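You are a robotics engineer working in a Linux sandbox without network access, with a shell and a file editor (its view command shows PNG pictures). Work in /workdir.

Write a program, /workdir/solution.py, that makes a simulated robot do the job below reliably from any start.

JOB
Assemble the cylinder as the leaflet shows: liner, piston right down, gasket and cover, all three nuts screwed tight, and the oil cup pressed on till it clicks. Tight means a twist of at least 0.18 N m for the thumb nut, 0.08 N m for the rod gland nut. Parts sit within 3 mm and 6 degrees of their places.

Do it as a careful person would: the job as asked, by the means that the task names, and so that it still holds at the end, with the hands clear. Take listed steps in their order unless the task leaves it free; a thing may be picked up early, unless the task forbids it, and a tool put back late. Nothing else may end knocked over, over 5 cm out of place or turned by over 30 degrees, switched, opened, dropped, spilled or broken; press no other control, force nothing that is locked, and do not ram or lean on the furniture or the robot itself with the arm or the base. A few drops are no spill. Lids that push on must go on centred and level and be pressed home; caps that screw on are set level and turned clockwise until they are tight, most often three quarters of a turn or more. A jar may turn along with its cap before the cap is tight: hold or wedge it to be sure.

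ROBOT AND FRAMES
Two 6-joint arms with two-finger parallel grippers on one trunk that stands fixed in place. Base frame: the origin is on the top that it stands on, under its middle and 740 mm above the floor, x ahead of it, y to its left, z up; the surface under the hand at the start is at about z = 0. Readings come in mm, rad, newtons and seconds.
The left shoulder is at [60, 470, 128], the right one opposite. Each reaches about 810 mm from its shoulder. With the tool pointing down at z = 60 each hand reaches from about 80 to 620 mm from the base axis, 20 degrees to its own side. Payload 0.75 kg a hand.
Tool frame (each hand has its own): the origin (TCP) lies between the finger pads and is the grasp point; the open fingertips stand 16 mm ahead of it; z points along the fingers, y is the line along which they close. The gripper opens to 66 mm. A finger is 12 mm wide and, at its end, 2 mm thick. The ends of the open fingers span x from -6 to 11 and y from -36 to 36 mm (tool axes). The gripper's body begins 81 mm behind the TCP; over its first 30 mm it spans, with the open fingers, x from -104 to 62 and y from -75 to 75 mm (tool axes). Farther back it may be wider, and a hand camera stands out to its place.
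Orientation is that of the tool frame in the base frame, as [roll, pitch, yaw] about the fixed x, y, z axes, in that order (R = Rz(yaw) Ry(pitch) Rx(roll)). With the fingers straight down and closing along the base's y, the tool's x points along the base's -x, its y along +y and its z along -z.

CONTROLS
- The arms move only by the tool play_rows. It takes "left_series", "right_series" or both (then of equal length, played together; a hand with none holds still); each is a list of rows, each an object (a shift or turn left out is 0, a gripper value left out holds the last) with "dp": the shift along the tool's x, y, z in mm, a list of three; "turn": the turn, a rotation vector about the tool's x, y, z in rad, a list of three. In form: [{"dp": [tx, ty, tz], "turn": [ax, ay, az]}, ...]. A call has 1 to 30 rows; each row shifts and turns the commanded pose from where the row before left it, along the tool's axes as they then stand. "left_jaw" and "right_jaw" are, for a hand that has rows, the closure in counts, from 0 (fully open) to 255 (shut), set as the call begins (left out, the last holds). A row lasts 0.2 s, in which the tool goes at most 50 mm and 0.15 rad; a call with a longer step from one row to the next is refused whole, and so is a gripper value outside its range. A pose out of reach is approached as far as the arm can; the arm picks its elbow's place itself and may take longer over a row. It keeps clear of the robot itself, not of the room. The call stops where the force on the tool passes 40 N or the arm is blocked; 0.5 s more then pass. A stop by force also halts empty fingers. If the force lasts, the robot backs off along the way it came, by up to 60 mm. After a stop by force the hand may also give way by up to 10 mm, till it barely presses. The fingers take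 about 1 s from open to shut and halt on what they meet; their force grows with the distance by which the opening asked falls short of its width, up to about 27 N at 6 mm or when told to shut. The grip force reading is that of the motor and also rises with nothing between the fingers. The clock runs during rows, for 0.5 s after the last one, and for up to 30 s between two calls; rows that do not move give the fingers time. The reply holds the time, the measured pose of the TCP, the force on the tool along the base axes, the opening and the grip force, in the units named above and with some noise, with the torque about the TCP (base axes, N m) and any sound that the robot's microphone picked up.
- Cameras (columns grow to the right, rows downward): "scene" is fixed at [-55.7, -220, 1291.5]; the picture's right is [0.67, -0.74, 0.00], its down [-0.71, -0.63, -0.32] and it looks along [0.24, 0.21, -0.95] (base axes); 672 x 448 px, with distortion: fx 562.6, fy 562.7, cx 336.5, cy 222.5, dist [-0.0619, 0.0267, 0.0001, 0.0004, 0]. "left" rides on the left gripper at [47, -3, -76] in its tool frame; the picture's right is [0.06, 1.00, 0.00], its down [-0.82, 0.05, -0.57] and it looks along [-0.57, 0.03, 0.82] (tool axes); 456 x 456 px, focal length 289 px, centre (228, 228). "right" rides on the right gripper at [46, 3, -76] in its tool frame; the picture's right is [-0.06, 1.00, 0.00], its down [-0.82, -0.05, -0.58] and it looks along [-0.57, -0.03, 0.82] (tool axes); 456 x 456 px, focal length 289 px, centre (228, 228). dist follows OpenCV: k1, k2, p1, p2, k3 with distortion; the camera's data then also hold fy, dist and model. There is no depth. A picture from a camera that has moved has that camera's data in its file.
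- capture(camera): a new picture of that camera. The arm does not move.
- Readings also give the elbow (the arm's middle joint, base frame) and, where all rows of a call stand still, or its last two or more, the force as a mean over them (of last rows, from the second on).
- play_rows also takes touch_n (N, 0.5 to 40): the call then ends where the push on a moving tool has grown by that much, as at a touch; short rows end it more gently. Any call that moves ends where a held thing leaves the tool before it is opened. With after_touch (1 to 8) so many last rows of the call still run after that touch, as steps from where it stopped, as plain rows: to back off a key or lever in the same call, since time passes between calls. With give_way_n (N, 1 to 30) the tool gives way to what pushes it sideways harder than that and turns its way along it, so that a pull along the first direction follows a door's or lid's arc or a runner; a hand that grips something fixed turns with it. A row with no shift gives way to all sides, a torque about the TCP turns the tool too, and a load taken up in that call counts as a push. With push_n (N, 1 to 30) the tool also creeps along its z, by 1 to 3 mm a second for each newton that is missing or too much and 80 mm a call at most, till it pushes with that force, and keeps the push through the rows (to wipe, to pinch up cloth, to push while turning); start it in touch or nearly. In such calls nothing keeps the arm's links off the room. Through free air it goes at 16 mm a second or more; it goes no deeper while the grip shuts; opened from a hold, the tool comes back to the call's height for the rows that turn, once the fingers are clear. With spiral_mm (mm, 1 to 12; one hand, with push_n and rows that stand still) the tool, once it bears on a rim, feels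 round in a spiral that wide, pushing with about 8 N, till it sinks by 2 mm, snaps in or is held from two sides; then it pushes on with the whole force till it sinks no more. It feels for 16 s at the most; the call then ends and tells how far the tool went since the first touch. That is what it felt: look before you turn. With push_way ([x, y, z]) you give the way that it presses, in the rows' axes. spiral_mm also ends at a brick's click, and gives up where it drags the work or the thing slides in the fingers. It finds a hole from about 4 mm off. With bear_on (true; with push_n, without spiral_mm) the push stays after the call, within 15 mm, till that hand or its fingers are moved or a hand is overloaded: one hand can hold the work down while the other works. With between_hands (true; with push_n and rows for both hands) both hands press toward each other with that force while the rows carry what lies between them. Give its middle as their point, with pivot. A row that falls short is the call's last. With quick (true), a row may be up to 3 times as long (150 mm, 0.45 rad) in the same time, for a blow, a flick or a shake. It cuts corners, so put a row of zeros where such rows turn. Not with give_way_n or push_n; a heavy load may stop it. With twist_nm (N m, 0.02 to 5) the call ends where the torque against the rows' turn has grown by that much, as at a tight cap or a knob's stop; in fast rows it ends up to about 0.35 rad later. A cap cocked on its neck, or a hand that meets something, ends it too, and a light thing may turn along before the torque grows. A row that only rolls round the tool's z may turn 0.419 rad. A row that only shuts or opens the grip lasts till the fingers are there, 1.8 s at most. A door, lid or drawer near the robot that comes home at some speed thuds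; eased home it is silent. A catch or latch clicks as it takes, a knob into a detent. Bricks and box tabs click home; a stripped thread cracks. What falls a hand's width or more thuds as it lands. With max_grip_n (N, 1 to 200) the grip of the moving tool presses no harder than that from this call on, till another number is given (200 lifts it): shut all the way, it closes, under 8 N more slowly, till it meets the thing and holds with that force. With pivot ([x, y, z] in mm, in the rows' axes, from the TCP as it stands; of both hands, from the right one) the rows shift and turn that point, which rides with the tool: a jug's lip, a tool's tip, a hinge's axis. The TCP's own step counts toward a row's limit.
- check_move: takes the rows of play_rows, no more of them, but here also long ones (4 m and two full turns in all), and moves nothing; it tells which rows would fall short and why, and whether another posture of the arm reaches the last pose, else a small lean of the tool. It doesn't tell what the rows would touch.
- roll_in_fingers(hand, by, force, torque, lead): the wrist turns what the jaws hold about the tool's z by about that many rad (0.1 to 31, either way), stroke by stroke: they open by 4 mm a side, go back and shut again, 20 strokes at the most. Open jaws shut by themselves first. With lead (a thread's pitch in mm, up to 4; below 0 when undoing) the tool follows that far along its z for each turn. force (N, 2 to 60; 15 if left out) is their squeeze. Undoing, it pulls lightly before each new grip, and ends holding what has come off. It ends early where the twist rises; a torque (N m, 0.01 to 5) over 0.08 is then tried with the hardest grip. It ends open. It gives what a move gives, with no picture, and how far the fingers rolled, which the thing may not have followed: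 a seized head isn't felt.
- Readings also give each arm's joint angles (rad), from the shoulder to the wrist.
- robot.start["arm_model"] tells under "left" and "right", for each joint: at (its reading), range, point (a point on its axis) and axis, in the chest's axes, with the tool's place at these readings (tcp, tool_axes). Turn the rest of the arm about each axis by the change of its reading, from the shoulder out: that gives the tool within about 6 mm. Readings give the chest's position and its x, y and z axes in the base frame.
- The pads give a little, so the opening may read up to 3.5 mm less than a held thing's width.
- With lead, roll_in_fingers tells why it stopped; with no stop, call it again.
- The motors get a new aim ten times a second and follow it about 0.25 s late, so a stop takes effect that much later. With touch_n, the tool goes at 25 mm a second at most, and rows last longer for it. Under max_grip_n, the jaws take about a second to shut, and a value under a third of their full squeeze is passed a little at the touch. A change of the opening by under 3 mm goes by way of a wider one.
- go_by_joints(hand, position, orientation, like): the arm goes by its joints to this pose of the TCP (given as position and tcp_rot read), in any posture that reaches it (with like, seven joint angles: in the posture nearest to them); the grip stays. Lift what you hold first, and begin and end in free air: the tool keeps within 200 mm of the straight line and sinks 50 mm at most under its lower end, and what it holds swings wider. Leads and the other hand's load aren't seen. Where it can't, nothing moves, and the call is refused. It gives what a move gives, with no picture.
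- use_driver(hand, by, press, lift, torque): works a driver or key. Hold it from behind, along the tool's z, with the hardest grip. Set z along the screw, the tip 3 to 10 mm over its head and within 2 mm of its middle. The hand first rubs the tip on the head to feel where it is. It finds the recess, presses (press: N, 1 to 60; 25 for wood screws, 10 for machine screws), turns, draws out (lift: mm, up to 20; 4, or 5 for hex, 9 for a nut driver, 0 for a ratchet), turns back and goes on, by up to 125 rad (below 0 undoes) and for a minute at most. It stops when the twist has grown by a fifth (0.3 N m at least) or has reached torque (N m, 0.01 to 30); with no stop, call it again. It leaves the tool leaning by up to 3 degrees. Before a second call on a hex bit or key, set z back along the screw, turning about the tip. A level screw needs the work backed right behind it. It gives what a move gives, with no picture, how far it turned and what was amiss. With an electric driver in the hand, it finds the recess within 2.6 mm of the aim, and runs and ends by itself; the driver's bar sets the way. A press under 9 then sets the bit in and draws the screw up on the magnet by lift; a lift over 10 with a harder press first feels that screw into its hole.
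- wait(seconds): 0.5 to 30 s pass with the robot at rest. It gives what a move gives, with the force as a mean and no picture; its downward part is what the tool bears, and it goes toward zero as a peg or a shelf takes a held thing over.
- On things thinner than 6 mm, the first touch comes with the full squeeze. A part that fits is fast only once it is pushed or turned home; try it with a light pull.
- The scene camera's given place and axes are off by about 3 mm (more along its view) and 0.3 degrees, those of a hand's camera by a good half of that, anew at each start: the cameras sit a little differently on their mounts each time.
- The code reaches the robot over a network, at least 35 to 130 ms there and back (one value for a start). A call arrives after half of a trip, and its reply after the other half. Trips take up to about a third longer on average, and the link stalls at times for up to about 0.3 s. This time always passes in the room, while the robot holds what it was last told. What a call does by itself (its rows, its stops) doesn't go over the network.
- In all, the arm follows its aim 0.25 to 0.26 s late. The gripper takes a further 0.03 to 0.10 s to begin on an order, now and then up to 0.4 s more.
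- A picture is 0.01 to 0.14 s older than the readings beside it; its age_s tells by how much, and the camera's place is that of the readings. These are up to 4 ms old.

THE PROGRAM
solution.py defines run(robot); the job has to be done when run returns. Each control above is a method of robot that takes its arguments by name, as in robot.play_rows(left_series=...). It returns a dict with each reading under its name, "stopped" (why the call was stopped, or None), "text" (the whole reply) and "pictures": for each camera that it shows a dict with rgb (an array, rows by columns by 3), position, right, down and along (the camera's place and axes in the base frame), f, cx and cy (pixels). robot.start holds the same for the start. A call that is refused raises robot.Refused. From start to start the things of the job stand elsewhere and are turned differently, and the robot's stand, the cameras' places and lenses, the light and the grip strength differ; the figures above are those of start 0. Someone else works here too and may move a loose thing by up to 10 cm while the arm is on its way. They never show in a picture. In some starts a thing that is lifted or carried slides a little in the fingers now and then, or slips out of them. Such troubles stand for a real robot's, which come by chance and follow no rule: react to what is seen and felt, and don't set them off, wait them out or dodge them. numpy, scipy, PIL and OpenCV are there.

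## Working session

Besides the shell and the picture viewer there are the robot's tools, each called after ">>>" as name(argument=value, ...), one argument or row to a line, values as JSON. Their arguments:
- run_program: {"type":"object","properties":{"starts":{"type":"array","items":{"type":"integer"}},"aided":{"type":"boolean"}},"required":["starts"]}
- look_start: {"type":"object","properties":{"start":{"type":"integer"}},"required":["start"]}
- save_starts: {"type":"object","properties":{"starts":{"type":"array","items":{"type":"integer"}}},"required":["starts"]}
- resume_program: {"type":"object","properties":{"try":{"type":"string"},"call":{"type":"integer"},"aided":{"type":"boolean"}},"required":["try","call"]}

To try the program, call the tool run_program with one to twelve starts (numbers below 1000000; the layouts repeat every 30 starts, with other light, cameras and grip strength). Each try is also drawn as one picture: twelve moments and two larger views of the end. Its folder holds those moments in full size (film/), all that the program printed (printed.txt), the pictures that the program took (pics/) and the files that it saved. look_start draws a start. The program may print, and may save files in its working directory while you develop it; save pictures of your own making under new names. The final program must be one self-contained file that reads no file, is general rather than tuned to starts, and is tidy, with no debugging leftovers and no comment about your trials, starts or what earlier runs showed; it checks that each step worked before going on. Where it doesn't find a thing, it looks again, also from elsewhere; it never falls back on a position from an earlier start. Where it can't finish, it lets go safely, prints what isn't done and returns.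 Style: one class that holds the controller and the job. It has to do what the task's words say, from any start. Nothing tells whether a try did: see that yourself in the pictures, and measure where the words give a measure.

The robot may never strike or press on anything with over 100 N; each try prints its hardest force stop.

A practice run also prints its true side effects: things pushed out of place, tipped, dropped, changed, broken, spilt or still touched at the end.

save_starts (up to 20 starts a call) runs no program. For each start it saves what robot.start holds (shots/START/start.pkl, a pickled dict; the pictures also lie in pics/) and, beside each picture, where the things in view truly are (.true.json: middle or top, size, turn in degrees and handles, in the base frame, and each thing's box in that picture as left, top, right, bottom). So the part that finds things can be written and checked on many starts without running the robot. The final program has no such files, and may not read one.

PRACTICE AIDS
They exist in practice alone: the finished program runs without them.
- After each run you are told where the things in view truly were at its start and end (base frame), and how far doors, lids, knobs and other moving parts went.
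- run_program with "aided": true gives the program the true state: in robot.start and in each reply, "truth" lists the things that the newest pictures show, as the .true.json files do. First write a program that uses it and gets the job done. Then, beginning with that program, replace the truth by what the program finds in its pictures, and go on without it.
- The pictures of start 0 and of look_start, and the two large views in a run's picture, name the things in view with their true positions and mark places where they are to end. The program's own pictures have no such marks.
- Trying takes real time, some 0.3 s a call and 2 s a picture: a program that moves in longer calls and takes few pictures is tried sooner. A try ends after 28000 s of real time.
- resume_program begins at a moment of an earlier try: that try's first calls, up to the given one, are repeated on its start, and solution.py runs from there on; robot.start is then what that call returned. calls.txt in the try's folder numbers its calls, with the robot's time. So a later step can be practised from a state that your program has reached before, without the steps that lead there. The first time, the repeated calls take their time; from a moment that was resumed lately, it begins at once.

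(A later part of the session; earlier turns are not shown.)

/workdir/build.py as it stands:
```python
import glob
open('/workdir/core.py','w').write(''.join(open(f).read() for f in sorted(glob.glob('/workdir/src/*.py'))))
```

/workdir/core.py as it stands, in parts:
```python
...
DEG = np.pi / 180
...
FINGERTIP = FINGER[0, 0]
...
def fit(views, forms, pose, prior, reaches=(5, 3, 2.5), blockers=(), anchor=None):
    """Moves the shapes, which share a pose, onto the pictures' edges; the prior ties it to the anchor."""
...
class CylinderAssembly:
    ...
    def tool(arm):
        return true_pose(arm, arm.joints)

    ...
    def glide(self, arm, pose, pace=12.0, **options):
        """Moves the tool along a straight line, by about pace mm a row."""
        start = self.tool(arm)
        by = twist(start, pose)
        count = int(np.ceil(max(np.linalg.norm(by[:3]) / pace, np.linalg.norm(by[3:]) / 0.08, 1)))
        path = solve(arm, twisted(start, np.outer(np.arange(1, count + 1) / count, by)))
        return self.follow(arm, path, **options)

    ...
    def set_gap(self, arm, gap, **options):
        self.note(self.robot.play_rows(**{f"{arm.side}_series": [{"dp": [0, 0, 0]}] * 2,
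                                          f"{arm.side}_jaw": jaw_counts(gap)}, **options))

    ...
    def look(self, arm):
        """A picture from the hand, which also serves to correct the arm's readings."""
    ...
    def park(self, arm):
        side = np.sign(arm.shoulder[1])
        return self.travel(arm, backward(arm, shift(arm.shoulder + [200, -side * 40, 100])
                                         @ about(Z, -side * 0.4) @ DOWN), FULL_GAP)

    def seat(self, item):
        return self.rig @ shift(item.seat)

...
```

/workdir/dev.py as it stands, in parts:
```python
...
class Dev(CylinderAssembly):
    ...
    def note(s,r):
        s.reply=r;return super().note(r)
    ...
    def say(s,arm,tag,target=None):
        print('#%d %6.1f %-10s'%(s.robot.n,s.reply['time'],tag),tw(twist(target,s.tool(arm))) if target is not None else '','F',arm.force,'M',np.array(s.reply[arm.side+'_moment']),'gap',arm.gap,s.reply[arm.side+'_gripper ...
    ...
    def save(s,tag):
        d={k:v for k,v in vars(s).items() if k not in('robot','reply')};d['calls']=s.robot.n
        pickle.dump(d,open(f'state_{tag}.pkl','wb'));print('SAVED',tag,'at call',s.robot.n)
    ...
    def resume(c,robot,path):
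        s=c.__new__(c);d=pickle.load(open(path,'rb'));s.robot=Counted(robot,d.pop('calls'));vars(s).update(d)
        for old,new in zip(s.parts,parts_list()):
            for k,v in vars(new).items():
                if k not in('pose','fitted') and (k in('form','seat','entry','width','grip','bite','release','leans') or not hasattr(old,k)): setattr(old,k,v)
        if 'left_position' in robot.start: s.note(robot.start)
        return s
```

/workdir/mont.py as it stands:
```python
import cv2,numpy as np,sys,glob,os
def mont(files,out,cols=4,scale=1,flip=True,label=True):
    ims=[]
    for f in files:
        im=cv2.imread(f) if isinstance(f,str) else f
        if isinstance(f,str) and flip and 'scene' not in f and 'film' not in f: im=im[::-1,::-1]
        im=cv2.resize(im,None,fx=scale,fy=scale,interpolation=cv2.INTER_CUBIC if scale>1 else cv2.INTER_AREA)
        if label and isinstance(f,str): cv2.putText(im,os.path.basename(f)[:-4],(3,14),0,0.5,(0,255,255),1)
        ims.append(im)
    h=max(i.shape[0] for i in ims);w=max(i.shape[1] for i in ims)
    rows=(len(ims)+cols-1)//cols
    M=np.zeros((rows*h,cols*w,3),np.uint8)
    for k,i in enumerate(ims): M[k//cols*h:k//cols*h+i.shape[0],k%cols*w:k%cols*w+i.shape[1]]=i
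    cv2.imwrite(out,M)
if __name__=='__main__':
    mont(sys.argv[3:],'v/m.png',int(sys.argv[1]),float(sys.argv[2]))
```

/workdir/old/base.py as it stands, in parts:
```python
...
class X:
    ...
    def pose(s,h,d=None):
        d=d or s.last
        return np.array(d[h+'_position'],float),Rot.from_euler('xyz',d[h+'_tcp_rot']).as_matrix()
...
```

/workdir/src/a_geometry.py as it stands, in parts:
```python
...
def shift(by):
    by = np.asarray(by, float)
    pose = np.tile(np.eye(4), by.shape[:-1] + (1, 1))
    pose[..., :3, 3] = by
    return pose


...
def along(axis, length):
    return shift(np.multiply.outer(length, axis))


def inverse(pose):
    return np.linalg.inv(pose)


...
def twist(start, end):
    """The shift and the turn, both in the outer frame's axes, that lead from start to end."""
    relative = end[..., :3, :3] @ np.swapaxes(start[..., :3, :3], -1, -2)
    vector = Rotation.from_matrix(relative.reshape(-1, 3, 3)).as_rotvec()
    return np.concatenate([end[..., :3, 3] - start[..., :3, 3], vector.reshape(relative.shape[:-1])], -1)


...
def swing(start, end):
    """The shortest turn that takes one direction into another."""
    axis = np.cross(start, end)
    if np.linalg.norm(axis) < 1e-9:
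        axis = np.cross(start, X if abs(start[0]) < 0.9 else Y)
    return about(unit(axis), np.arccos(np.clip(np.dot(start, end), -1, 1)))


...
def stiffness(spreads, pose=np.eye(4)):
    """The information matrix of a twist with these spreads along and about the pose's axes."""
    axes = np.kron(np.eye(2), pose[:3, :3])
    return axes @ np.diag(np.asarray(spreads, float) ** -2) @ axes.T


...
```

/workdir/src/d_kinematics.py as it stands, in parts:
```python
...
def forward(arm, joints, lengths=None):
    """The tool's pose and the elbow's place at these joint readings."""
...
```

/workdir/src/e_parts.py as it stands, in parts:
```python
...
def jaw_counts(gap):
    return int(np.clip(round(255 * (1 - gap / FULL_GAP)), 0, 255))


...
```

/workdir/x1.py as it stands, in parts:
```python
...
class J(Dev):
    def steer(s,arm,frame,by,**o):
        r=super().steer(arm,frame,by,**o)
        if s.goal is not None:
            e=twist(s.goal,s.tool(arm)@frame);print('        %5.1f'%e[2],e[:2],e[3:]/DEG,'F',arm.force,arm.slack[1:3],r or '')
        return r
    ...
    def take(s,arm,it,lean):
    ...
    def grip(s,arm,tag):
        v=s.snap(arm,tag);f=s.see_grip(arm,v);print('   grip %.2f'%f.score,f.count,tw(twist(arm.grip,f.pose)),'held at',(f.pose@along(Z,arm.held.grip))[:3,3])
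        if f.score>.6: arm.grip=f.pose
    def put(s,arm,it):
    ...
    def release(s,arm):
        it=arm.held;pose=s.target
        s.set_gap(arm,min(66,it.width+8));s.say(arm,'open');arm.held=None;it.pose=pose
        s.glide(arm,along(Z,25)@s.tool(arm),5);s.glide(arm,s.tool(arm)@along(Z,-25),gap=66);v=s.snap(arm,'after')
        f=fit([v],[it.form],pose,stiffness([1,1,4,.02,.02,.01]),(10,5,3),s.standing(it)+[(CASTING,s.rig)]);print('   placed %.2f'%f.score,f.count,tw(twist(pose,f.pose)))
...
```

>>> resume_program(
  try="015_start0",
  call=268,
  aided=true,
)

```text
start 0: the program ran to its end; ended at 404 s after 58 calls; force stops 0; side effects: none; picture: runs/016_start0/film.png
truly, at the start (base frame, mm): cylinder liner middle [275.0, 88.0, 37.0], turned -18.0 degrees; piston middle [435.0, 108.0, 50.0], turned 26.0 degrees; cover gasket middle [245.0, 215.0, 22.0], turned -90.0 degrees; cylinder cover middle [378.0, 234.0, 22.0], turned 94.0 degrees; thumb nut middle [276.0, -134.0, 22.0], turned 110.0 degrees; thumb nut middle [264.0, -235.0, 22.0], turned 104.0 degrees; rod gland nut middle [337.0, -139.0, 17.0], turned 152.0 degrees; oil cup middle [429.0, -202.0, 16.0], turned -124.0 degrees; cylinder casting middle [285.0, -30.0, 53.0], turned -90.0 degrees; cylinder board middle [300.0, -30.0, 11.0], turned -90.0 degrees; leaflet middle [571.0, -15.0, 133.0], turned -90.0 degrees
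truly, at the end (base frame, mm): piston middle [285.0, -29.0, 73.0], turned 1.0 degrees; cover gasket middle [285.0, -29.0, 80.0], turned -91.0 degrees; cylinder cover middle [285.0, -29.0, 93.0], turned 89.0 degrees; thumb nut middle [276.0, -133.0, 22.0], turned 110.0 degrees; thumb nut middle [285.0, -69.0, 100.0], turned 81.0 degrees; rod gland nut middle [337.0, -138.0, 17.0], turned 152.0 degrees; oil cup middle [429.0, -202.0, 16.0], turned -124.0 degrees; cylinder casting middle [285.0, -29.0, 53.0], turned -91.0 degrees; cylinder board middle [300.0, -29.0, 11.0], turned -90.0 degrees; leaflet middle [571.0, -15.0, 133.0], turned -90.0 degrees
#299 t 373.7 q6 -80.7 axis [ 3.76 -2.76 19.44] F [ 0.1 -1.5  0.3] tau -0.197 24.1  None
#300 t 374.9 q6 -78.6 axis [ 4.06 -3.18 19.34] F [ 0.8 -1.7 -1.3] tau -0.123 24.0  None
#301 t 376.1 q6 -77.0 axis [ 4.17 -3.38 19.25] F [3.9 3.6 5.1] tau -0.186 23.9  None
#302 t 377.2 q6 -75.4 axis [ 4.27 -3.99 19.36] F [-4.3 -9.2 -4.7] tau -0.193 23.9  None
#303 t 378.4 q6 -73.8 axis [ 4.48 -4.2  19.36] F [ 0.6 -0.9  3.2] tau -0.240 23.9  None
#304 t 379.6 q6 -71.8 axis [ 4.6  -4.4  19.39] F [-0.2 -1.1  1. ] tau -0.237 24.0  None
#305 t 380.8 q6 -69.7 axis [ 4.71 -4.82 19.3 ] F [ 0.4 -2.4  0.9] tau -0.107 23.3  None
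#306 t 381.9 q6 -69.2 axis [ 4.69 -4.82 19.28] F [3.4 1.6 5.7] tau -0.303 23.6  None
#307 t 383.1 q6 -67.5 axis [ 4.62 -5.03 19.3 ] F [ 1.2 -1.2  1.5] tau -0.358 23.6  None
#308 t 384.3 q6 -66.2 axis [ 4.51 -5.03 19.3 ] F [-1.1 -5.   0.8] tau -0.420 23.6  None
#309 t 385.5 q6 -64.8 axis [ 4.4  -5.13 19.29] F [ 0.1 -3.7  2.9] tau -0.459 23.6  None
#310 t 386.6 q6 -63.2 axis [ 4.31 -5.14 19.29] F [-0.3 -5.1  2.4] tau -0.468 23.6  None
#311 t 387.9 q6 -61.2 axis [ 4.21 -5.24 19.29] F [-2.2 -5.3  1. ] tau -0.413 23.6  None
#312 t 389.1 q6 -60.0 axis [ 4.02 -5.34 19.4 ] F [-0.3 -2.7  2.9] tau -0.464 23.6  None
#313 t 390.2 q6 -58.5 axis [ 3.91 -5.44 19.39] F [ 0.2 -2.8  3.4] tau -0.523 23.6  None
#314 t 391.4 q6 -55.2 axis [ 3.69 -6.07 19.49] F [-1.3 -6.   3.2] tau -0.298 23.3  None
#315 t 392.6 q6 -53.6 axis [ 3.59 -6.38 19.49] F [ -4.6 -10.9   0.3] tau -0.277 23.1  None
#316 t 393.8 q6 -51.7 axis [ 3.56 -6.8  19.18] F [ -5.3 -11.5  -0.3] tau -0.256 22.7  None
#317 t 395.0 q6 -49.8 axis [ 3.58 -7.02 19.19] F [-3.7 -9.1  5. ] tau -0.209 22.5  None
#318 t 396.1 q6 -48.5 axis [ 3.47 -7.22 19.19] F [-3.4 -7.2  4.2] tau -0.300 22.3  None
#319 t 397.3 q6 -47.6 axis [ 3.46 -7.32 19.18] F [-1.7 -6.7  4.6] tau -0.424 22.2  None
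#320 t 398.5 q6 -45.8 axis [ 3.3  -7.54 19.42] F [-3.9 -8.9  2.4] tau -0.452 22.1  None
#321 t 399.7 q6 -44.8 axis [ 3.21 -7.53 19.41] F [-1.4 -5.   4.7] tau -0.607 22.1  None
#322 t 400.9 q6 -41.9 axis [ 2.9  -8.06 19.42] F [-2.  -5.7  6.6] tau -0.386 21.6  None
#323 t 402.0 q6 -39.0 axis [ 2.59 -8.48 19.32] F [ -5.9 -12.3   3.2] tau -0.188 21.1  None
#324 t 403.2 q6 -37.6 axis [ 2.49 -8.69 19.42] F [ -4.6 -10.9   4.4] tau -0.209 20.8  None
#325 t 404.2 q6 -36.5 axis [ 3.4  -4.32 19.87] F [-3.7 -5.3 -0.4] tau -0.017 34.9  None
   look 37 open score 0.77 n 181 [0.41 0.50 0.18 | 0.06 0.18 -0.28]
   nut 0.89 [0.19 -0.04 0.58 | -0.52 -0.07 -0.00]
```

```bash
cd /workdir && cut -c1-200 runs/016_start0/printed.txt
```

```text
#270 t 333.9 q6 -165.3 axis [-1.   -2.35 19.31] F [0.8 3.2 0.8] tau 0.015 34.6  None
   look 34 back score 0.70 n 100 [-1.11 -1.02 0.12 | 0.29 -0.62 0.03]
   nut 0.86 [0.74 0.33 2.83 | 0.88 -0.94 -0.00]
   centre [1.57 2.77 0.98]
   centre [0.66 1.38 1.31]
   centre [-0.55  0.17  1.8 ]
   centre [-0.65 -0.13  1.5 ]
#276 t 338.4 q6 -165.6 axis [ 0.48  0.32 18.93] F [-4.5 -7.   1.2] tau -0.027 25.1  None
#277 t 342.0 q6 163.3 axis [ 0.11  0.5  18.57] F [-2.8 -5.1  0.2] tau -0.046 24.8  None
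#278 t 343.0 q6 163.6 axis [-0.01  0.6  18.45] F [1.4 1.4 0.7] tau -0.071 35.1  None
#279 t 346.5 q6 -165.4 axis [ 0.11  0.59 19.46] F [ 0.3 -0.6  2.3] tau -0.006 35.1  None
   look 35 back score 0.78 n 114 [-0.09 0.20 -0.01 | 0.01 -0.31 -0.03]
   nut 0.87 [0.88 -0.03 1.96 | -0.05 -0.42 0.00]
   centre [1.04 0.26 0.02]
   centre [ 0.59 -0.7  -0.  ]
   centre [ 0.39 -0.9   0.1 ]
   centre [ 0.29 -0.9   0.1 ]
#285 t 350.9 q6 -166.1 axis [ 0.96  0.78 19.55] F [0.6 3.4 0.9] tau 0.040 24.7  None
#286 t 356.1 q6 162.5 axis [ 0.44  0.96 19.24] F [-2.7 -5.1 -0.8] tau -0.053 24.7  None
#287 t 357.1 q6 163.4 axis [ 0.95  0.65 19.15] F [1.1 0.1 0.2] tau 0.003 34.8  None
#288 t 360.7 q6 -165.9 axis [ 0.86 -0.57 19.36] F [-3.  -5.3 -1.3] tau 0.069 34.8  None
   look 36 back score 0.79 n 122 [-0.00 -0.08 0.35 | 0.14 -0.26 -0.01]
   nut 0.88 [0.92 -0.10 0.77 | 0.02 -0.40 -0.00]
   centre [ 0.57  1.21 -0.98]
   centre [-0.21  0.1  -1.35]
#291 t 362.7 q6 -166.2 axis [ 0.73  0.3  19.71] F [-2.4 -2.8  1.2] tau -0.010 24.5  None
#292 t 364.1 q6 -139.5 axis [ 0.84  0.11 19.71] F [-4.  -8.1 -0.4] tau -0.057 24.7  None
#293 t 365.5 q6 -112.5 axis [ 0.95 -0.21 19.62] F [-2.2 -3.8  1.6] tau -0.144 25.1  None
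#294 t 367.8 q6 -86.5 axis [ 3.16 -1.74 19.43] F [-1.  -2.5 -0.8] tau 0.176 24.9 e commanded pose is now the measured one None
SAVED snug at call 294
#295 t 369.0 q6 -86.6 axis [ 3.16 -1.74 19.43] F [-1.6 -2.  -3.1] tau -0.057 24.9  None
#296 t 370.2 q6 -86.3 axis [ 3.16 -1.74 19.43] F [-0.6 -1.4 -0.3] tau -0.270 24.9  None
#297 t 371.4 q6 -84.0 axis [ 3.45 -2.04 19.43] F [1.4 1.3 2.1] tau -0.181 24.4  None
#298 t 372.6 q6 -81.6 axis [ 3.66 -2.65 19.44] F [ 1.2 -0.4  1. ] tau -0.114 24.4  None
#299 t 373.7 q6 -80.7 axis [ 3.76 -2.76 19.44] F [ 0.1 -1.5  0.3] tau -0.197 24.1  None
#300 t 374.9 q6 -78.6 axis [ 4.06 -3.18 19.34] F [ 0.8 -1.7 -1.3] tau -0.123 24.0  None
#301 t 376.1 q6 -77.0 axis [ 4.17 -3.38 19.25] F [3.9 3.6 5.1] tau -0.186 23.9  None
#302 t 377.2 q6 -75.4 axis [ 4.27 -3.99 19.36] F [-4.3 -9.2 -4.7] tau -0.193 23.9  None
#303 t 378.4 q6 -73.8 axis [ 4.48 -4.2  19.36] F [ 0.6 -0.9  3.2] tau -0.240 23.9  None
#304 t 379.6 q6 -71.8 axis [ 4.6  -4.4  19.39] F [-0.2 -1.1  1. ] tau -0.237 24.0  None
#305 t 380.8 q6 -69.7 axis [ 4.71 -4.82 19.3 ] F [ 0.4 -2.4  0.9] tau -0.107 23.3  None
#306 t 381.9 q6 -69.2 axis [ 4.69 -4.82 19.28] F [3.4 1.6 5.7] tau -0.303 23.6  None
#307 t 383.1 q6 -67.5 axis [ 4.62 -5.03 19.3 ] F [ 1.2 -1.2  1.5] tau -0.358 23.6  None
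#308 t 384.3 q6 -66.2 axis [ 4.51 -5.03 19.3 ] F [-1.1 -5.   0.8] tau -0.420 23.6  None
#309 t 385.5 q6 -64.8 axis [ 4.4  -5.13 19.29] F [ 0.1 -3.7  2.9] tau -0.459 23.6  None
#310 t 386.6 q6 -63.2 axis [ 4.31 -5.14 19.29] F [-0.3 -5.1  2.4] tau -0.468 23.6  None
#311 t 387.9 q6 -61.2 axis [ 4.21 -5.24 19.29] F [-2.2 -5.3  1. ] tau -0.413 23.6  None
#312 t 389.1 q6 -60.0 axis [ 4.02 -5.34 19.4 ] F [-0.3 -2.7  2.9] tau -0.464 23.6  None
#313 t 390.2 q6 -58.5 axis [ 3.91 -5.44 19.39] F [ 0.2 -2.8  3.4] tau -0.523 23.6  None
#314 t 391.4 q6 -55.2 axis [ 3.69 -6.07 19.49] F [-1.3 -6.   3.2] tau -0.298 23.3  None
#315 t 392.6 q6 -53.6 axis [ 3.59 -6.38 19.49] F [ -4.6 -10.9   0.3] tau -0.277 23.1  None
#316 t 393.8 q6 -51.7 axis [ 3.56 -6.8  19.18] F [ -5.3 -11.5  -0.3] tau -0.256 22.7  None
#317 t 395.0 q6 -49.8 axis [ 3.58 -7.02 19.19] F [-3.7 -9.1  5. ] tau -0.209 22.5  None
#318 t 396.1 q6 -48.5 axis [ 3.47 -7.22 19.19] F [-3.4 -7.2  4.2] tau -0.300 22.3  None
#319 t 397.3 q6 -47.6 axis [ 3.46 -7.32 19.18] F [-1.7 -6.7  4.6] tau -0.424 22.2  None
#320 t 398.5 q6 -45.8 axis [ 3.3  -7.54 19.42] F [-3.9 -8.9  2.4] tau -0.452 22.1  None
#321 t 399.7 q6 -44.8 axis [ 3.21 -7.53 19.41] F [-1.4 -5.   4.7] tau -0.607 22.1  None
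#322 t 400.9 q6 -41.9 axis [ 2.9  -8.06 19.42] F [-2.  -5.7  6.6] tau -0.386 21.6  None
#323 t 402.0 q6 -39.0 axis [ 2.59 -8.48 19.32] F [ -5.9 -12.3   3.2] tau -0.188 21.1  None
#324 t 403.2 q6 -37.6 axis [ 2.49 -8.69 19.42] F [ -4.6 -10.9   4.4] tau -0.209 20.8  None
#325 t 404.2 q6 -36.5 axis [ 3.4  -4.32 19.87] F [-3.7 -5.3 -0.4] tau -0.017 34.9  None
   look 37 open score 0.77 n 181 [0.41 0.50 0.18 | 0.06 0.18 -0.28]
   nut 0.89 [0.19 -0.04 0.58 | -0.52 -0.07 -0.00]
```

```bash
cd /workdir && cat > x2.py <<'E'
from x1 import *
def run(robot):
    j=J.resume(robot,'/workdir/runs/016_start0/state_snug.pkl');j.robot.n=291;L,R=j.arms;arm=R;it=j.parts[5];pose=j.target;j.goal=None
    j.note(j.robot.wait(seconds=.5));arm.slack[:]=0
    ax=lambda:shift([-arm.errors[15],-arm.errors[16],7])
    def yaw():
        r=j.robot.capture(camera='right');t=r['truth'];t=t['things'] if isinstance(t,dict) else t
        return [(x['yaw'],x['centre']) for x in t if x['name']=='thumb nut' and x['centre'][2]>80]+[x['yaw'] for x in t if 'casting' in x['name']]
    def rows(rs,show=False,**o):
        j.note(j.robot.play_rows(right_series=rs,**o));e=twist(pose,j.tool(arm)@ax())
        print('#%d t %.1f q6 %.1f axis'%(j.robot.n,j.reply['time'],arm.joints[5]/DEG),e[:3],'F',arm.force,'tau %.3f'%(forward(arm,arm.joints)[0][:3,2]@j.reply['right_moment']),arm.gap,j.reply['stopped'],j.reply.get('heard'),yaw() if show else '')
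    def roll(a,step=.3,show=True,**o):
        n=int(np.ceil(abs(a)/step));rows([{'turn':[0,0,a/n]}]*n,show,**o)
    def regrip():
        rows([{'dp':[0,0,0]}],right_jaw=jaw_counts(35))
        roll(-2.-arm.joints[5],.41,False)
        for k in range(5):
            e=pose[:3,3]+[.6,0,18]-(j.tool(arm)@ax())[:3,3]
            if np.linalg.norm(e[:2])<.6 and e[2]>-1.5: break
            j.steer(arm,ax(),np.r_[.7*e[:2],min(.5*e[2],0),0,0,0])
        rows([{'dp':[0,0,0]}],True,right_jaw=255)
    print(yaw());roll(.7,.1)
    for k in range(4): roll(.1,.05)
    for lim in(.1,.15,.2,.25,.3,.4,.6):
        regrip();print('limit',lim);roll(.6,.06,twist_nm=lim)
    regrip();print('fast');roll(.6,.3)
    regrip();print('undo');
    for k in range(6): roll(-.05,.05)
    rows([{'dp':[0,0,0]}],right_jaw=jaw_counts(35))
E
```

```text
(no output)
```

>>> resume_program(
  try="016_start0",
  call=291,
  aided=true,
)

```text
start 0: the program ran to its end; ended at 428 s after 86 calls; force stops 0; side effects: none; picture: runs/017_start0/film.png
truly, at the start (base frame, mm): cylinder liner middle [275.0, 88.0, 37.0], turned -18.0 degrees; piston middle [435.0, 108.0, 50.0], turned 26.0 degrees; cover gasket middle [245.0, 215.0, 22.0], turned -90.0 degrees; cylinder cover middle [378.0, 234.0, 22.0], turned 94.0 degrees; thumb nut middle [276.0, -134.0, 22.0], turned 110.0 degrees; thumb nut middle [264.0, -235.0, 22.0], turned 104.0 degrees; rod gland nut middle [337.0, -139.0, 17.0], turned 152.0 degrees; oil cup middle [429.0, -202.0, 16.0], turned -124.0 degrees; cylinder casting middle [285.0, -30.0, 53.0], turned -90.0 degrees; cylinder board middle [300.0, -30.0, 11.0], turned -90.0 degrees; leaflet middle [571.0, -15.0, 133.0], turned -90.0 degrees
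truly, at the end (base frame, mm): piston middle [284.0, -31.0, 73.0], turned 1.0 degrees; cover gasket middle [284.0, -31.0, 80.0], turned -91.0 degrees; cylinder cover middle [284.0, -31.0, 93.0], turned 89.0 degrees; thumb nut middle [276.0, -134.0, 22.0], turned 110.0 degrees; thumb nut middle [284.0, -71.0, 100.0], turned 89.0 degrees; rod gland nut middle [337.0, -139.0, 17.0], turned 152.0 degrees; oil cup middle [429.0, -202.0, 16.0], turned -124.0 degrees; cylinder casting middle [284.0, -31.0, 53.0], turned -91.0 degrees; cylinder board middle [300.0, -30.0, 11.0], turned -90.0 degrees; leaflet middle [571.0, -15.0, 133.0], turned -90.0 degrees
.  -0.3] tau -0.015 35.1 None None 
#339 t 398.6 q6 -114.1 axis [ 1.05 -0.9  16.03] F [2.2 1.7 0.9] tau 0.008 35.1 None None 
#342 t 401.2 q6 -114.2 axis [ 0.75  0.11 16.33] F [-3.5 -7.8 -0.3] tau -0.003 24.8 None None [(89.0, [284.0, -71.0, 100.0]), -90.0]
limit 0.4
#344 t 404.9 q6 -81.9 axis [ 2.09 -1.1  15.85] F [ 0.4 -3.9  0.4] tau -0.294 24.6 None None [(89.0, [284.0, -71.0, 100.0]), -91.0]
#346 t 405.9 q6 -79.9 axis [ 1.   -0.8  16.05] F [-1.6 -3.9 -0.5] tau -0.011 34.9 None None 
#347 t 406.9 q6 -114.1 axis [ 0.15  0.11 16.02] F [-2.6 -6.2 -1.5] tau -0.006 34.9 None None 
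#348 t 407.9 q6 -114.3 axis [ 0.05  0.21 16.02] F [-4.5 -7.7 -0.4] tau 0.001 24.9 None None [(89.0, [284.0, -71.0, 100.0]), -91.0]
limit 0.6
#350 t 411.4 q6 -82.3 axis [ 0.96 -0.39 15.72] F [ 0.5 -1.   1.1] tau -0.305 24.4 None None [(88.0, [284.0, -71.0, 100.0]), -91.0]
#352 t 412.5 q6 -80.1 axis [ 0.98 -0.29 15.73] F [-0.6 -1.5  0.3] tau 0.003 34.6 None None 
#353 t 413.6 q6 -114.0 axis [-0.13  0.73 15.73] F [-0.1 -1.7 -0.5] tau 0.014 34.6 None None 
#357 t 417.1 q6 -114.7 axis [ 0.84  0.12 15.52] F [1.5 3.3 0.5] tau -0.016 24.9 None None [(88.0, [284.0, -71.0, 100.0]), -91.0]
fast
#359 t 418.3 q6 -83.0 axis [-1.85  1.74 15.89] F [ 0.7  3.4 -1.3] tau -0.334 24.9 None None [(87.0, [284.0, -71.0, 100.0]), -91.0]
#361 t 419.4 q6 -80.6 axis [ 0.58  0.22 15.83] F [1.  1.2 0.2] tau 0.004 35.0 None None 
#362 t 420.4 q6 -114.2 axis [ 0.64 -0.5  15.92] F [2.3 2.9 1. ] tau -0.006 35.0 None None 
#363 t 421.3 q6 -114.5 axis [ 0.73 -0.09 15.71] F [ 1.4  2.1 -0.8] tau 0.017 25.0 None None [(87.0, [284.0, -71.0, 100.0]), -91.0]
undo
#365 t 422.3 q6 -115.5 axis [ 0.8  -0.09 15.8 ] F [-2.1 -2.   0.7] tau 0.304 25.0 None None [(88.0, [284.0, -71.0, 100.0]), -91.0]
#367 t 423.1 q6 -118.6 axis [ 0.9  -0.18 15.79] F [-2.9 -4.8 -1. ] tau 0.270 25.2 None None [(88.0, [284.0, -71.0, 100.0]), -91.0]
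#369 t 424.0 q6 -121.4 axis [ 1.02 -0.08 15.91] F [-3.7 -5.3 -0.8] tau 0.227 24.9 None None [(88.0, [284.0, -71.0, 100.0]), -91.0]
#371 t 424.8 q6 -124.9 axis [ 0.69 -0.08 15.89] F [-2.7 -3.1 -0.7] tau 0.153 25.1 None None [(88.0, [284.0, -71.0, 100.0]), -91.0]
#373 t 425.8 q6 -128.0 axis [ 0.8  -0.09 15.9 ] F [0.6 1.9 0. ] tau 0.087 24.9 None None [(88.0, [284.0, -71.0, 100.0]), -91.0]
#375 t 426.6 q6 -130.1 axis [ 0.81 -0.09 15.91] F [-2.1 -2.5 -0.4] tau 0.262 24.9 None None [(89.0, [284.0, -71.0, 100.0]), -91.0]
#377 t 428.1 q6 -131.5 axis [ 1.23 -0.6  15.93] F [-1.5 -2.1 -0.6] tau 0.035 34.5 None None
```

```bash
cd /workdir && grep -v "gap\|34\.[0-9] None\|35\.[0-9] None" runs/017_start0/printed.txt | cut -c1-260
```

```text
[(158.0, [284.0, -71.0, 101.0]), -90.0]
#294 t 364.6 q6 -126.7 axis [ 1.25  0.12 19.21] F [-5.3 -8.4  0.4] tau -0.025 24.9 None None [(118.0, [284.0, -71.0, 100.0]), -90.0]
#296 t 365.8 q6 -121.4 axis [ 1.44 -0.09 19.31] F [-0.4 -1.   2.2] tau -0.127 24.9 None None [(113.0, [284.0, -71.0, 100.0]), -90.0]
#298 t 366.8 q6 -115.8 axis [ 1.55 -0.09 19.32] F [0.9 0.9 4. ] tau -0.167 24.9 None None [(107.0, [284.0, -71.0, 100.0]), -90.0]
#300 t 367.9 q6 -110.4 axis [ 1.57 -0.19 19.32] F [-0.8 -2.1  2.6] tau -0.178 24.9 None None [(102.0, [284.0, -71.0, 100.0]), -90.0]
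#302 t 368.9 q6 -105.0 axis [ 1.68 -0.29 19.23] F [0.8 0.3 4.7] tau -0.244 24.9 None None [(97.0, [284.0, -71.0, 100.0]), -90.0]
#310 t 374.8 q6 -113.9 axis [ 0.76 -0.09 17.03] F [1.7 2.5 3.2] tau -0.004 24.8 None None [(97.0, [284.0, -71.0, 100.0]), -90.0]
limit 0.1
#312 t 375.9 q6 -111.7 axis [ 0.55 -0.09 17.12] F [ 0.2 -1.5 -1. ] tau 0.202 24.9 stopped in row 3 (right hand): the torque grew by the amount asked; the commanded pose is now the measured one None [(95.0, [284.0, -71.0, 100.0]), -90.0]
#316 t 378.7 q6 -114.9 axis [ 0.33 -0.19 16.41] F [-0.9 -1.5  0.3] tau -0.005 25.1 None None [(95.0, [284.0, -71.0, 100.0]), -90.0]
limit 0.15
#318 t 379.9 q6 -111.6 axis [ 0.33 -0.29 16.41] F [-0.8 -0.2  0.6] tau 0.217 24.8 stopped in row 3 (right hand): the torque grew by the amount asked; the commanded pose is now the measured one None [(94.0, [284.0, -71.0, 100.0]), -90.0]
#322 t 383.1 q6 -114.6 axis [ 0.32 -0.19 16.4 ] F [-1.9 -0.7 -1.1] tau -0.043 24.8 None None [(95.0, [284.0, -71.0, 100.0]), -90.0]
limit 0.2
#324 t 384.7 q6 -107.9 axis [ 0.27 -0.19 16.33] F [-0.3 -0.4 -0.4] tau 0.115 24.5 stopped in row 3 (right hand): the torque grew by the amount asked; the commanded pose is now the measured one None [(93.0, [284.0, -71.0, 100.0]), -90.0]
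#328 t 387.7 q6 -114.6 axis [ 0.16 -0.2  16.33] F [-1.4 -1.7  0.2] tau -0.026 25.0 None None [(93.0, [284.0, -71.0, 100.0]), -90.0]
limit 0.25
#330 t 389.5 q6 -106.5 axis [ 0.26 -0.19 16.33] F [-2.2 -1.3  0.1] tau 0.172 24.8 stopped in row 4 (right hand): the torque grew by the amount asked; the commanded pose is now the measured one None [(92.0, [284.0, -71.0, 100.0]), -90.0]
#334 t 392.4 q6 -114.6 axis [ 0.13 -0.19 16.21] F [-1.3 -1.5 -0.9] tau -0.015 24.9 None None [(92.0, [284.0, -71.0, 100.0]), -90.0]
limit 0.3
#336 t 396.6 q6 -82.6 axis [ 1.06 -0.69 16.02] F [1.4 0.3 1.7] tau -0.343 24.8 None None [(90.0, [284.0, -71.0, 100.0]), -90.0]
#342 t 401.2 q6 -114.2 axis [ 0.75  0.11 16.33] F [-3.5 -7.8 -0.3] tau -0.003 24.8 None None [(89.0, [284.0, -71.0, 100.0]), -90.0]
limit 0.4
#344 t 404.9 q6 -81.9 axis [ 2.09 -1.1  15.85] F [ 0.4 -3.9  0.4] tau -0.294 24.6 None None [(89.0, [284.0, -71.0, 100.0]), -91.0]
#348 t 407.9 q6 -114.3 axis [ 0.05  0.21 16.02] F [-4.5 -7.7 -0.4] tau 0.001 24.9 None None [(89.0, [284.0, -71.0, 100.0]), -91.0]
limit 0.6
#350 t 411.4 q6 -82.3 axis [ 0.96 -0.39 15.72] F [ 0.5 -1.   1.1] tau -0.305 24.4 None None [(88.0, [284.0, -71.0, 100.0]), -91.0]
#357 t 417.1 q6 -114.7 axis [ 0.84  0.12 15.52] F [1.5 3.3 0.5] tau -0.016 24.9 None None [(88.0, [284.0, -71.0, 100.0]), -91.0]
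fast
#359 t 418.3 q6 -83.0 axis [-1.85  1.74 15.89] F [ 0.7  3.4 -1.3] tau -0.334 24.9 None None [(87.0, [284.0, -71.0, 100.0]), -91.0]
#363 t 421.3 q6 -114.5 axis [ 0.73 -0.09 15.71] F [ 1.4  2.1 -0.8] tau 0.017 25.0 None None [(87.0, [284.0, -71.0, 100.0]), -91.0]
undo
#365 t 422.3 q6 -115.5 axis [ 0.8  -0.09 15.8 ] F [-2.1 -2.   0.7] tau 0.304 25.0 None None [(88.0, [284.0, -71.0, 100.0]), -91.0]
#367 t 423.1 q6 -118.6 axis [ 0.9  -0.18 15.79] F [-2.9 -4.8 -1. ] tau 0.270 25.2 None None [(88.0, [284.0, -71.0, 100.0]), -91.0]
#369 t 424.0 q6 -121.4 axis [ 1.02 -0.08 15.91] F [-3.7 -5.3 -0.8] tau 0.227 24.9 None None [(88.0, [284.0, -71.0, 100.0]), -91.0]
#371 t 424.8 q6 -124.9 axis [ 0.69 -0.08 15.89] F [-2.7 -3.1 -0.7] tau 0.153 25.1 None None [(88.0, [284.0, -71.0, 100.0]), -91.0]
#373 t 425.8 q6 -128.0 axis [ 0.8  -0.09 15.9 ] F [0.6 1.9 0. ] tau 0.087 24.9 None None [(88.0, [284.0, -71.0, 100.0]), -91.0]
#375 t 426.6 q6 -130.1 axis [ 0.81 -0.09 15.91] F [-2.1 -2.5 -0.4] tau 0.262 24.9 None None [(89.0, [284.0, -71.0, 100.0]), -91.0]
```

```bash
cd /workdir && tail -42 runs/013_start0/printed.txt | cut -c1-330; python3 mont.py 3 0.6 runs/013_start0/d{55,56,57}.png
```

```text
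       h 15.1 [-0.04 -0.23] [-0.24 -0.1  -0.2 ] F [0.9 0.6 4.6] [1. 1.]
       h 8.1 [-0.78  0.91] [ 0.07 -0.06  0.28] F [0.8 1.  3.5] [1. 1.]
       h 3.7 [-0.22  0.92] [ 0.1  -0.12  0.09] F [ 0.6 -0.5  3.8] [1. 1.]
       h 2.9 [-0.21  1.02] [ 0.1  -0.12  0.09] F [0.9 0.4 2.9] [1. 1.]
       h 0.5 [-0.18  0.64] [ 0.16 -0.22 -0.03] F [ 0.3 -0.5  2.9] [1. 1.]
 577.5 settled    [0.22 -0.61 0.49 | -0.16 0.22 0.03] F [ 0.3 -0.5  2.9] gap 41.0 0.0 
 578.9 shut       [0.60 0.11 -0.11 | 0.01 -0.01 0.05] F [1.3 1.7 5. ] gap 18.1 27.2 
 581.0 lift       [-1.90 -1.64 -4.39 | -0.33 0.52 -0.14] F [ 1.3  1.4 -6.3] gap 18.1 26.7 
put 0.6065744940812732 no clear way
 581.0 hover      [184.09 -173.92 -57.10 | -0.16 0.65 35.81] F [ 1.3  1.4 -6.3] gap 18.1 26.7 
   look 54 hover score 0.95 n 13 [-0.16 0.02 -0.03 | -0.00 0.01 0.01]
   grip 0.82 36 [0.36 -0.07 -1.07 | -0.18 0.49 0.02] [0.27 0.22 0.54]
       h -31.5 [-184.59  174.85] [  0.06  -0.76 -35.83] F [ 1.3  1.4 -6.3] [-0.54 -0.56]
       h -14.0 [-39.81  83.93] [ -0.25  -0.02 -13.94] F [ 6.5  9.3 -1.7] [-1.  1.]
       h -2.7 [-4.71 28.69] [ 0.03  0.04 -5.56] F [-3.7 -9.  -1.5] [ 1. -1.]
       h 2.5 [-2.24  9.55] [-0.09  0.03 -2.65] F [-3.9 -9.8 -1.9] [ 1. -1.]
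       h 4.7 [-0.22  2.74] [ 0.17  0.09 -0.82] F [-2.5 -5.5 -0.4] [ 1. -1.]
       h 6.5 [-0.73  1.1 ] [ 0.04  0.1  -0.29] F [ -3.  -10.   -2.2] [ 1. -1.]
   look 55 e+8 score 0.51 n 119 [0.05 0.65 -0.36 | 0.22 -0.18 -0.09]
   grip 0.82 36 [0.07 0.10 -0.38 | -0.02 -0.24 0.00] [0.28 0.21 0.55]
       h 7.0 [-0.69  0.93] [ 0.01  0.35 -0.23] F [ -3.  -10.   -2.2] [ 1.   -0.91]
       h 5.2 [ 0.36 -0.65] [-0.1   0.17 -0.18] F [ 0.4 -3.   0.8] [ 1.  -0.4]
       h 3.1 [ 0.96 -1.01] [-0.05 -0.   -0.01] F [-3.9 -9.1 -1.9] [ 1.   -0.76]
       h 3.0 [ 0.96 -1.01] [-0.05 -0.   -0.01] F [-0.6  0.2  0.7] [ 1.   -0.83]
       h 2.9 [ 0.17 -1.24] [-0.1  -0.   -0.01] F [1.3 3.6 3.1] [ 1.   -0.33]
       h 2.1 [ 0.19 -0.18] [ 0.18 -0.06 -0.01] F [-2.9 -6.3 -0.3] [ 1.   -0.52]
      in h 11.7 [ 0.19 -0.18] [ 0.18 -0.06 -0.01] F [-2.9 -6.3 -0.3]
      in h 11.3 [ 0.24 -0.12] [ 0.3  -0.18 -0.01] F [-1.6 -1.9  4.9]
      in h 11.3 [ 0.01 -0.59] [ 0.36 -0.12 -0.12] F [-5.2 -9.8  3.8]
      in h 10.9 [ 0.11 -0.49] [ 0.36 -0.12 -0.12] F [-2.5 -4.4  7.8]
   look 56 down score 0.50 n 108 [0.30 0.54 0.45 | -0.04 0.23 0.09]
   grip 0.78 36 [0.06 0.06 -0.03 | -0.16 0.08 0.01] [0.3  0.22 0.54]
0.0, 1.0]] ['stopped', 'text', 'time', 'chest position', 'chest axes', 'truth', 'pictures']
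 615.3 press      [0.13 1.06 10.93 | -0.08 0.15 0.12] F [-3.2 -5.1  8.8] gap 18.1 27.5 
0.0, 1.0]] ['stopped', 'text', 'time', 'chest position', 'chest axes', 'truth', 'pictures']
 617.5 press      [1.37 4.70 2.00 | 1.07 -0.36 0.09] F [ 0.1  3.1 17.8] gap 18.1 26.6 
0.0, 1.0]]
heard: snap ['stopped', 'text', 'time', 'chest position', 'chest axes', 'heard', 'truth', 'pictures']
 619.7 press      [0.57 4.91 -4.93 | 1.54 -0.40 0.20] F [-1.1 -3.6 24.1] gap 17.8 26.5 
 620.9 open        F [-1.1 -0.7 14.3] gap 27.9 0.4 
   look 57 after score 0.49 n 177 [0.19 1.94 -0.46 | -0.22 -0.15 -0.09]
   placed 0.34 45 [-1.51 1.03 3.99 | -0.65 0.28 -0.00]
```

View /workdir/v/m.png

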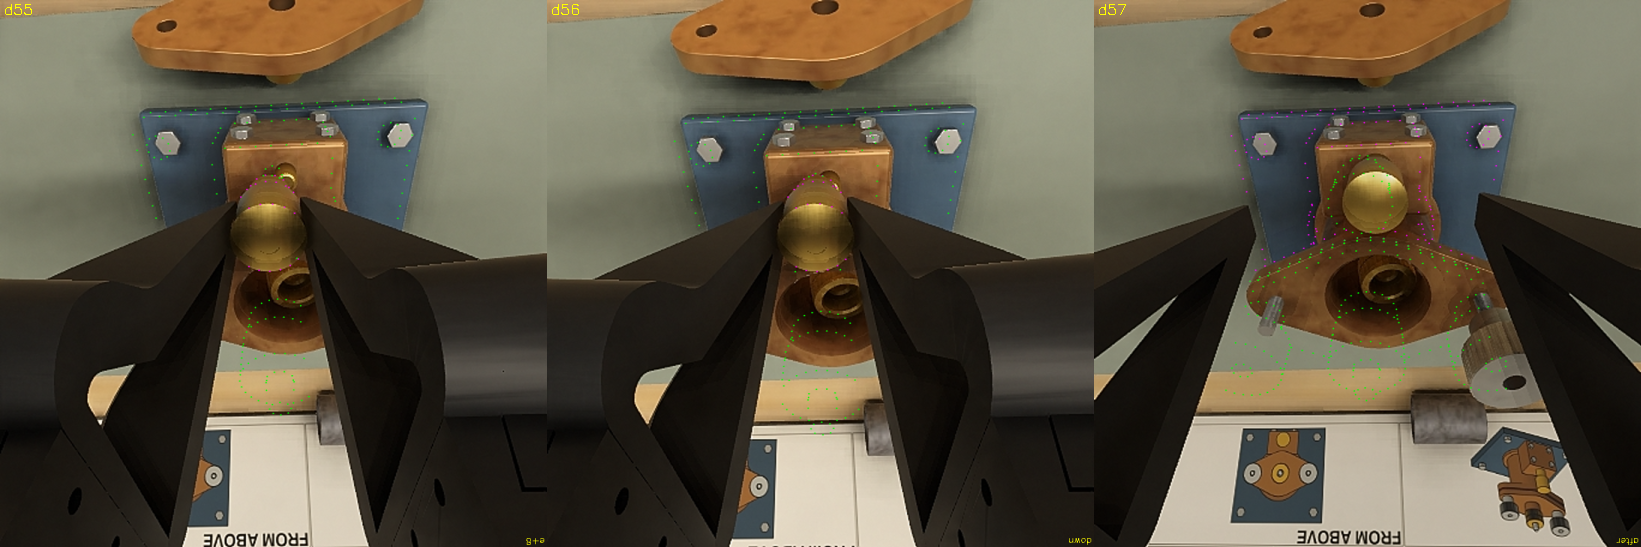

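```bash
cd /workdir
cat >> src/i_handling.py <<'E'
    def roll(self, arm, angle, pace=0.41, gap=None, **options):
        """Turns the hand about its own axis, after setting the fingers; tells the torque that resists at the end."""
        count = int(abs(angle) / pace) + 1
        rows = [{"turn": [0, 0, angle / count]}] * count
        if gap is not None:
            rows, options[f"{arm.side}_jaw"] = [{"dp": [0, 0, 0]}] + rows, jaw_counts(gap)
        reply = self.note(self.robot.play_rows(**{f"{arm.side}_series": rows}, **options))
        arm.slack[5] = np.sign(angle) * arm.senses[5]
        return np.inf if reply["stopped"] else -forward(arm, arm.joints)[0][:3, 2] @ reply[f"{arm.side}_moment"]

    def regrip(self, arm, item, back):
        """Opens, turns the hand back, centres it on the nut and shuts it; tells the nut's height."""
        self.roll(arm, -back, gap=item.width + 6)
        view = self.look(arm)
        found = fit([view], [item.form], item.pose, stiffness([1, 1, 2, 0.02, 0.02, 0.01]), (8, 5, 3))
        item.pose = found.pose
        height = item.pose[2, 3] - self.seat(item)[2, 3]
        tips = shift([-arm.errors[15], -arm.errors[16], FINGERTIP])
        goal = self.seat(item)[:3, 3] + Z * (height + item.grip - item.bite)
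        for _ in range(5):
            here = self.tool(arm) @ tips
            miss = twist(here, shift(goal) @ swing(here[:3, 2], -Z) @ shift(-here[:3, 3]) @ here)
            if np.linalg.norm(miss[:2]) < 0.9 and -2 < miss[2] < 3.5:
                break
            self.steer(arm, tips, np.r_[0.7 * miss[:2], 0.6 * miss[2] if not -1 < miss[2] < 3 else 0, 0.5 * miss[3:]])
        self.set_gap(arm, 0)
        return found.score, height, miss

E
cat > x2.py <<'E'
from x1 import *
def run(robot):
    j=J.resume(robot,'/workdir/runs/014_start0/state_cover.pkl');L,R=j.arms;arm=R
    def yaw(name):
        r=j.robot.capture(camera='right');t=r['truth'];t=t['things'] if isinstance(t,dict) else t
        return [(x['yaw'],x['centre']) for x in t if name in x['name'] and x['centre'][2]>60]+[(x['yaw'],x['centre']) for x in t if 'casting' in x['name']]
    j.park(L)
    it=j.parts[6];it.bite=4;j.take(R,it,0);j.put(R,it);j.goal=None;j.save('gland_on');arm.held=None;it.pose=j.tool(arm)@arm.grip
    for k in range(12):
        t=j.roll(arm,2.9-arm.joints[5],twist_nm=.06);j.say(arm,'stroke %.3f'%t)
        if t>.07: break
        print(j.regrip(arm,it,2.9+arm.joints[5]),yaw('gland'))
    print(j.regrip(arm,it,2.+arm.joints[5]),yaw('gland'));j.save('gland_snug')
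    for k in range(14):
        print('%.3f'%j.roll(arm,.12,.06),arm.joints[5]/DEG,yaw('gland'),j.reply.get('heard'))
        if k%5==4: print(j.regrip(arm,it,.3))
    j.set_gap(arm,31);j.glide(arm,along(Z,40)@j.tool(arm),5)
    it=j.parts[7];j.take(R,it,0);j.put(R,it);j.goal=None;j.save('cup_on')
    for p in(10,14,18,22,26,30):
        j.note(j.robot.play_rows(right_series=[{'dp':[0,0,0]}]*6,push_n=p));j.say(arm,'press %d'%p,j.target@inverse(arm.grip));print(j.reply.get('heard'),yaw('cup'))
        if j.reply.get('heard'): break
    j.grip(arm,'pressed');j.release(arm)
E
python3 build.py
```

```text
(no output)
```

>>> resume_program(
  try="014_start0",
  call=190,
  aided=true,
)

```text
start 0: the program ran to its end; ended at 498 s after 196 calls; force stops 1, the hardest at 40 N; side effects: none; picture: runs/018_start0/film.png
truly, at the start (base frame, mm): cylinder liner middle [275.0, 88.0, 37.0], turned -18.0 degrees; piston middle [435.0, 108.0, 50.0], turned 26.0 degrees; cover gasket middle [245.0, 215.0, 22.0], turned -90.0 degrees; cylinder cover middle [378.0, 234.0, 22.0], turned 94.0 degrees; thumb nut middle [276.0, -134.0, 22.0], turned 110.0 degrees; thumb nut middle [264.0, -235.0, 22.0], turned 104.0 degrees; rod gland nut middle [337.0, -139.0, 17.0], turned 152.0 degrees; oil cup middle [429.0, -202.0, 16.0], turned -124.0 degrees; cylinder casting middle [285.0, -30.0, 53.0], turned -90.0 degrees; cylinder board middle [300.0, -30.0, 11.0], turned -90.0 degrees; leaflet middle [571.0, -15.0, 133.0], turned -90.0 degrees
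truly, at the end (base frame, mm): piston middle [285.0, -29.0, 73.0], turned -132.0 degrees; cover gasket middle [286.0, -29.0, 80.0], turned -90.0 degrees; cylinder cover middle [286.0, -29.0, 94.0], turned 90.0 degrees; thumb nut middle [276.0, -134.0, 22.0], turned 110.0 degrees; thumb nut middle [264.0, -235.0, 22.0], turned 104.0 degrees; rod gland nut middle [286.0, -29.0, 110.0], turned -8.0 degrees; oil cup middle [242.0, -30.0, 73.0], turned -161.0 degrees; cylinder casting middle [285.0, -29.0, 53.0], turned -90.0 degrees; cylinder board middle [300.0, -30.0, 11.0], turned -90.0 degrees; leaflet middle [571.0, -15.0, 133.0], turned -90.0 degrees
.04] [-0.04  0.02  0.07] F [-0.9 -0.7  1.8] [0.91 1.  ] 
         11.7 [0.32 0.26] [-0.04  0.02  0.07] F [-1.1  0.2  2.7] [0.73 1.  ] 
True
          9.7 [0.4  0.29] [0.07 0.02 0.08] F [1.6 1.6 3. ] [0.67 1.  ] 
          8.0 [-0.37  0.13] [-0.04 -0.03  0.15] F [-0.8  0.7  4.2] [0.56 1.  ] 
          5.0 [-0.39  0.44] [ 0.25 -0.08  0.24] F [-0.1  1.1  2.8] [0.55 1.  ] 
          2.9 [-0.61  0.23] [ 0.25 -0.08  0.13] F [0.7 2.1 3.7] [0.45 1.  ] 
sunk to 2.8776652722666967
   look 37 in score 0.87 n 106 [-0.18 -0.16 0.04 | -0.09 -0.00 -0.05]
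   grip 0.84 36 [-0.09 0.03 0.12 | -0.09 -0.03 0.00] held at [1.58 0.16 6.35]
          1.6 [-0.61  0.58] [ 0.46 -0.1   0.14] F [-0.8 -0.8  6.7] [ 1.   -0.13] 
          1.6 [-0.53  0.59] [ 0.23 -0.22  0.14] F [ -5.5 -10.6   9.9] [1. 1.] 
sunk to 1.5530655112347418
   look 38 down score 0.88 n 107 [-0.05 0.01 -0.18 | -0.09 -0.02 -0.06]
   grip 0.86 36 [0.24 -0.04 -0.29 | 0.05 0.32 -0.00] held at [1.7  0.14 6.06]
SAVED cup_on at call 369
#370  484.4 press 10   [-0.59 0.54 1.89 | 0.19 0.10 0.03] F [-2.5 -5.9 10.3] M [0.01 0.09 0.05] gap 18.3 27.2 
None [(-161.0, [242.0, -30.0, 73.0]), (-90.0, [285.0, -30.0, 53.0])]
#372  486.3 press 14   [-0.49 0.64 1.79 | 0.19 0.10 0.03] F [-2.6 -4.8 14.8] M [-0.15  0.16  0.04] gap 18.3 27.3 
None [(-161.0, [242.0, -30.0, 73.0]), (-90.0, [285.0, -30.0, 52.0])]
#374  488.1 press 18   [-0.50 0.74 1.78 | 0.30 0.05 0.03] F [-1.5 -3.2 21.1] M [-0.38  0.21  0.03] gap 18.3 27.5 
None [(-161.0, [242.0, -30.0, 73.0]), (-90.0, [285.0, -30.0, 52.0])]
#376  490.0 press 22   [-0.02 0.84 0.39 | 0.53 -0.18 0.05] F [-2.8 -6.2 22.5] M [-0.39  0.27  0.01] gap 18.3 27.3 
None [(-161.0, [242.0, -29.0, 73.0]), (-90.0, [285.0, -29.0, 52.0])]
#378  491.9 press 26   [0.73 0.82 -3.40 | 0.82 -0.34 0.08] F [-3.7 -9.2 26.7] M [-0.45  0.22  0.06] gap 17.7 27.1 
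None [(-161.0, [242.0, -29.0, 73.0]), (-90.0, [285.0, -29.0, 52.0])]
#380  493.2 press 30   [1.50 0.70 -11.25 | 0.42 -0.33 0.00] F [-1.5 -5.6 -2.6] M [ 0.05 -0.12  0.02] gap 15.3 26.6 stopped in row 4 (right hand): the force on the tool passed 
pop [(-161.0, [242.0, -30.0, 73.0]), (-90.0, [285.0, -29.0, 53.0])]
   look 39 pressed score 0.83 n 101 [0.06 0.70 0.14 | -0.07 -0.01 -0.16]
   grip 0.55 26 [-1.23 0.22 0.61 | -0.35 -0.40 0.01] held at [0.62 0.23 6.67]
#383  494.8 open        F [-3.  -4.4 -1.7] M [ 0.22 -0.16  0.02] gap 27.3 0.0 
   look 40 after score 0.85 n 209 [0.23 0.40 0.34 | 0.01 0.07 -0.16]
   placed 0.90 41 [0.14 -0.24 1.26 | -0.70 -0.51 -0.00]
```

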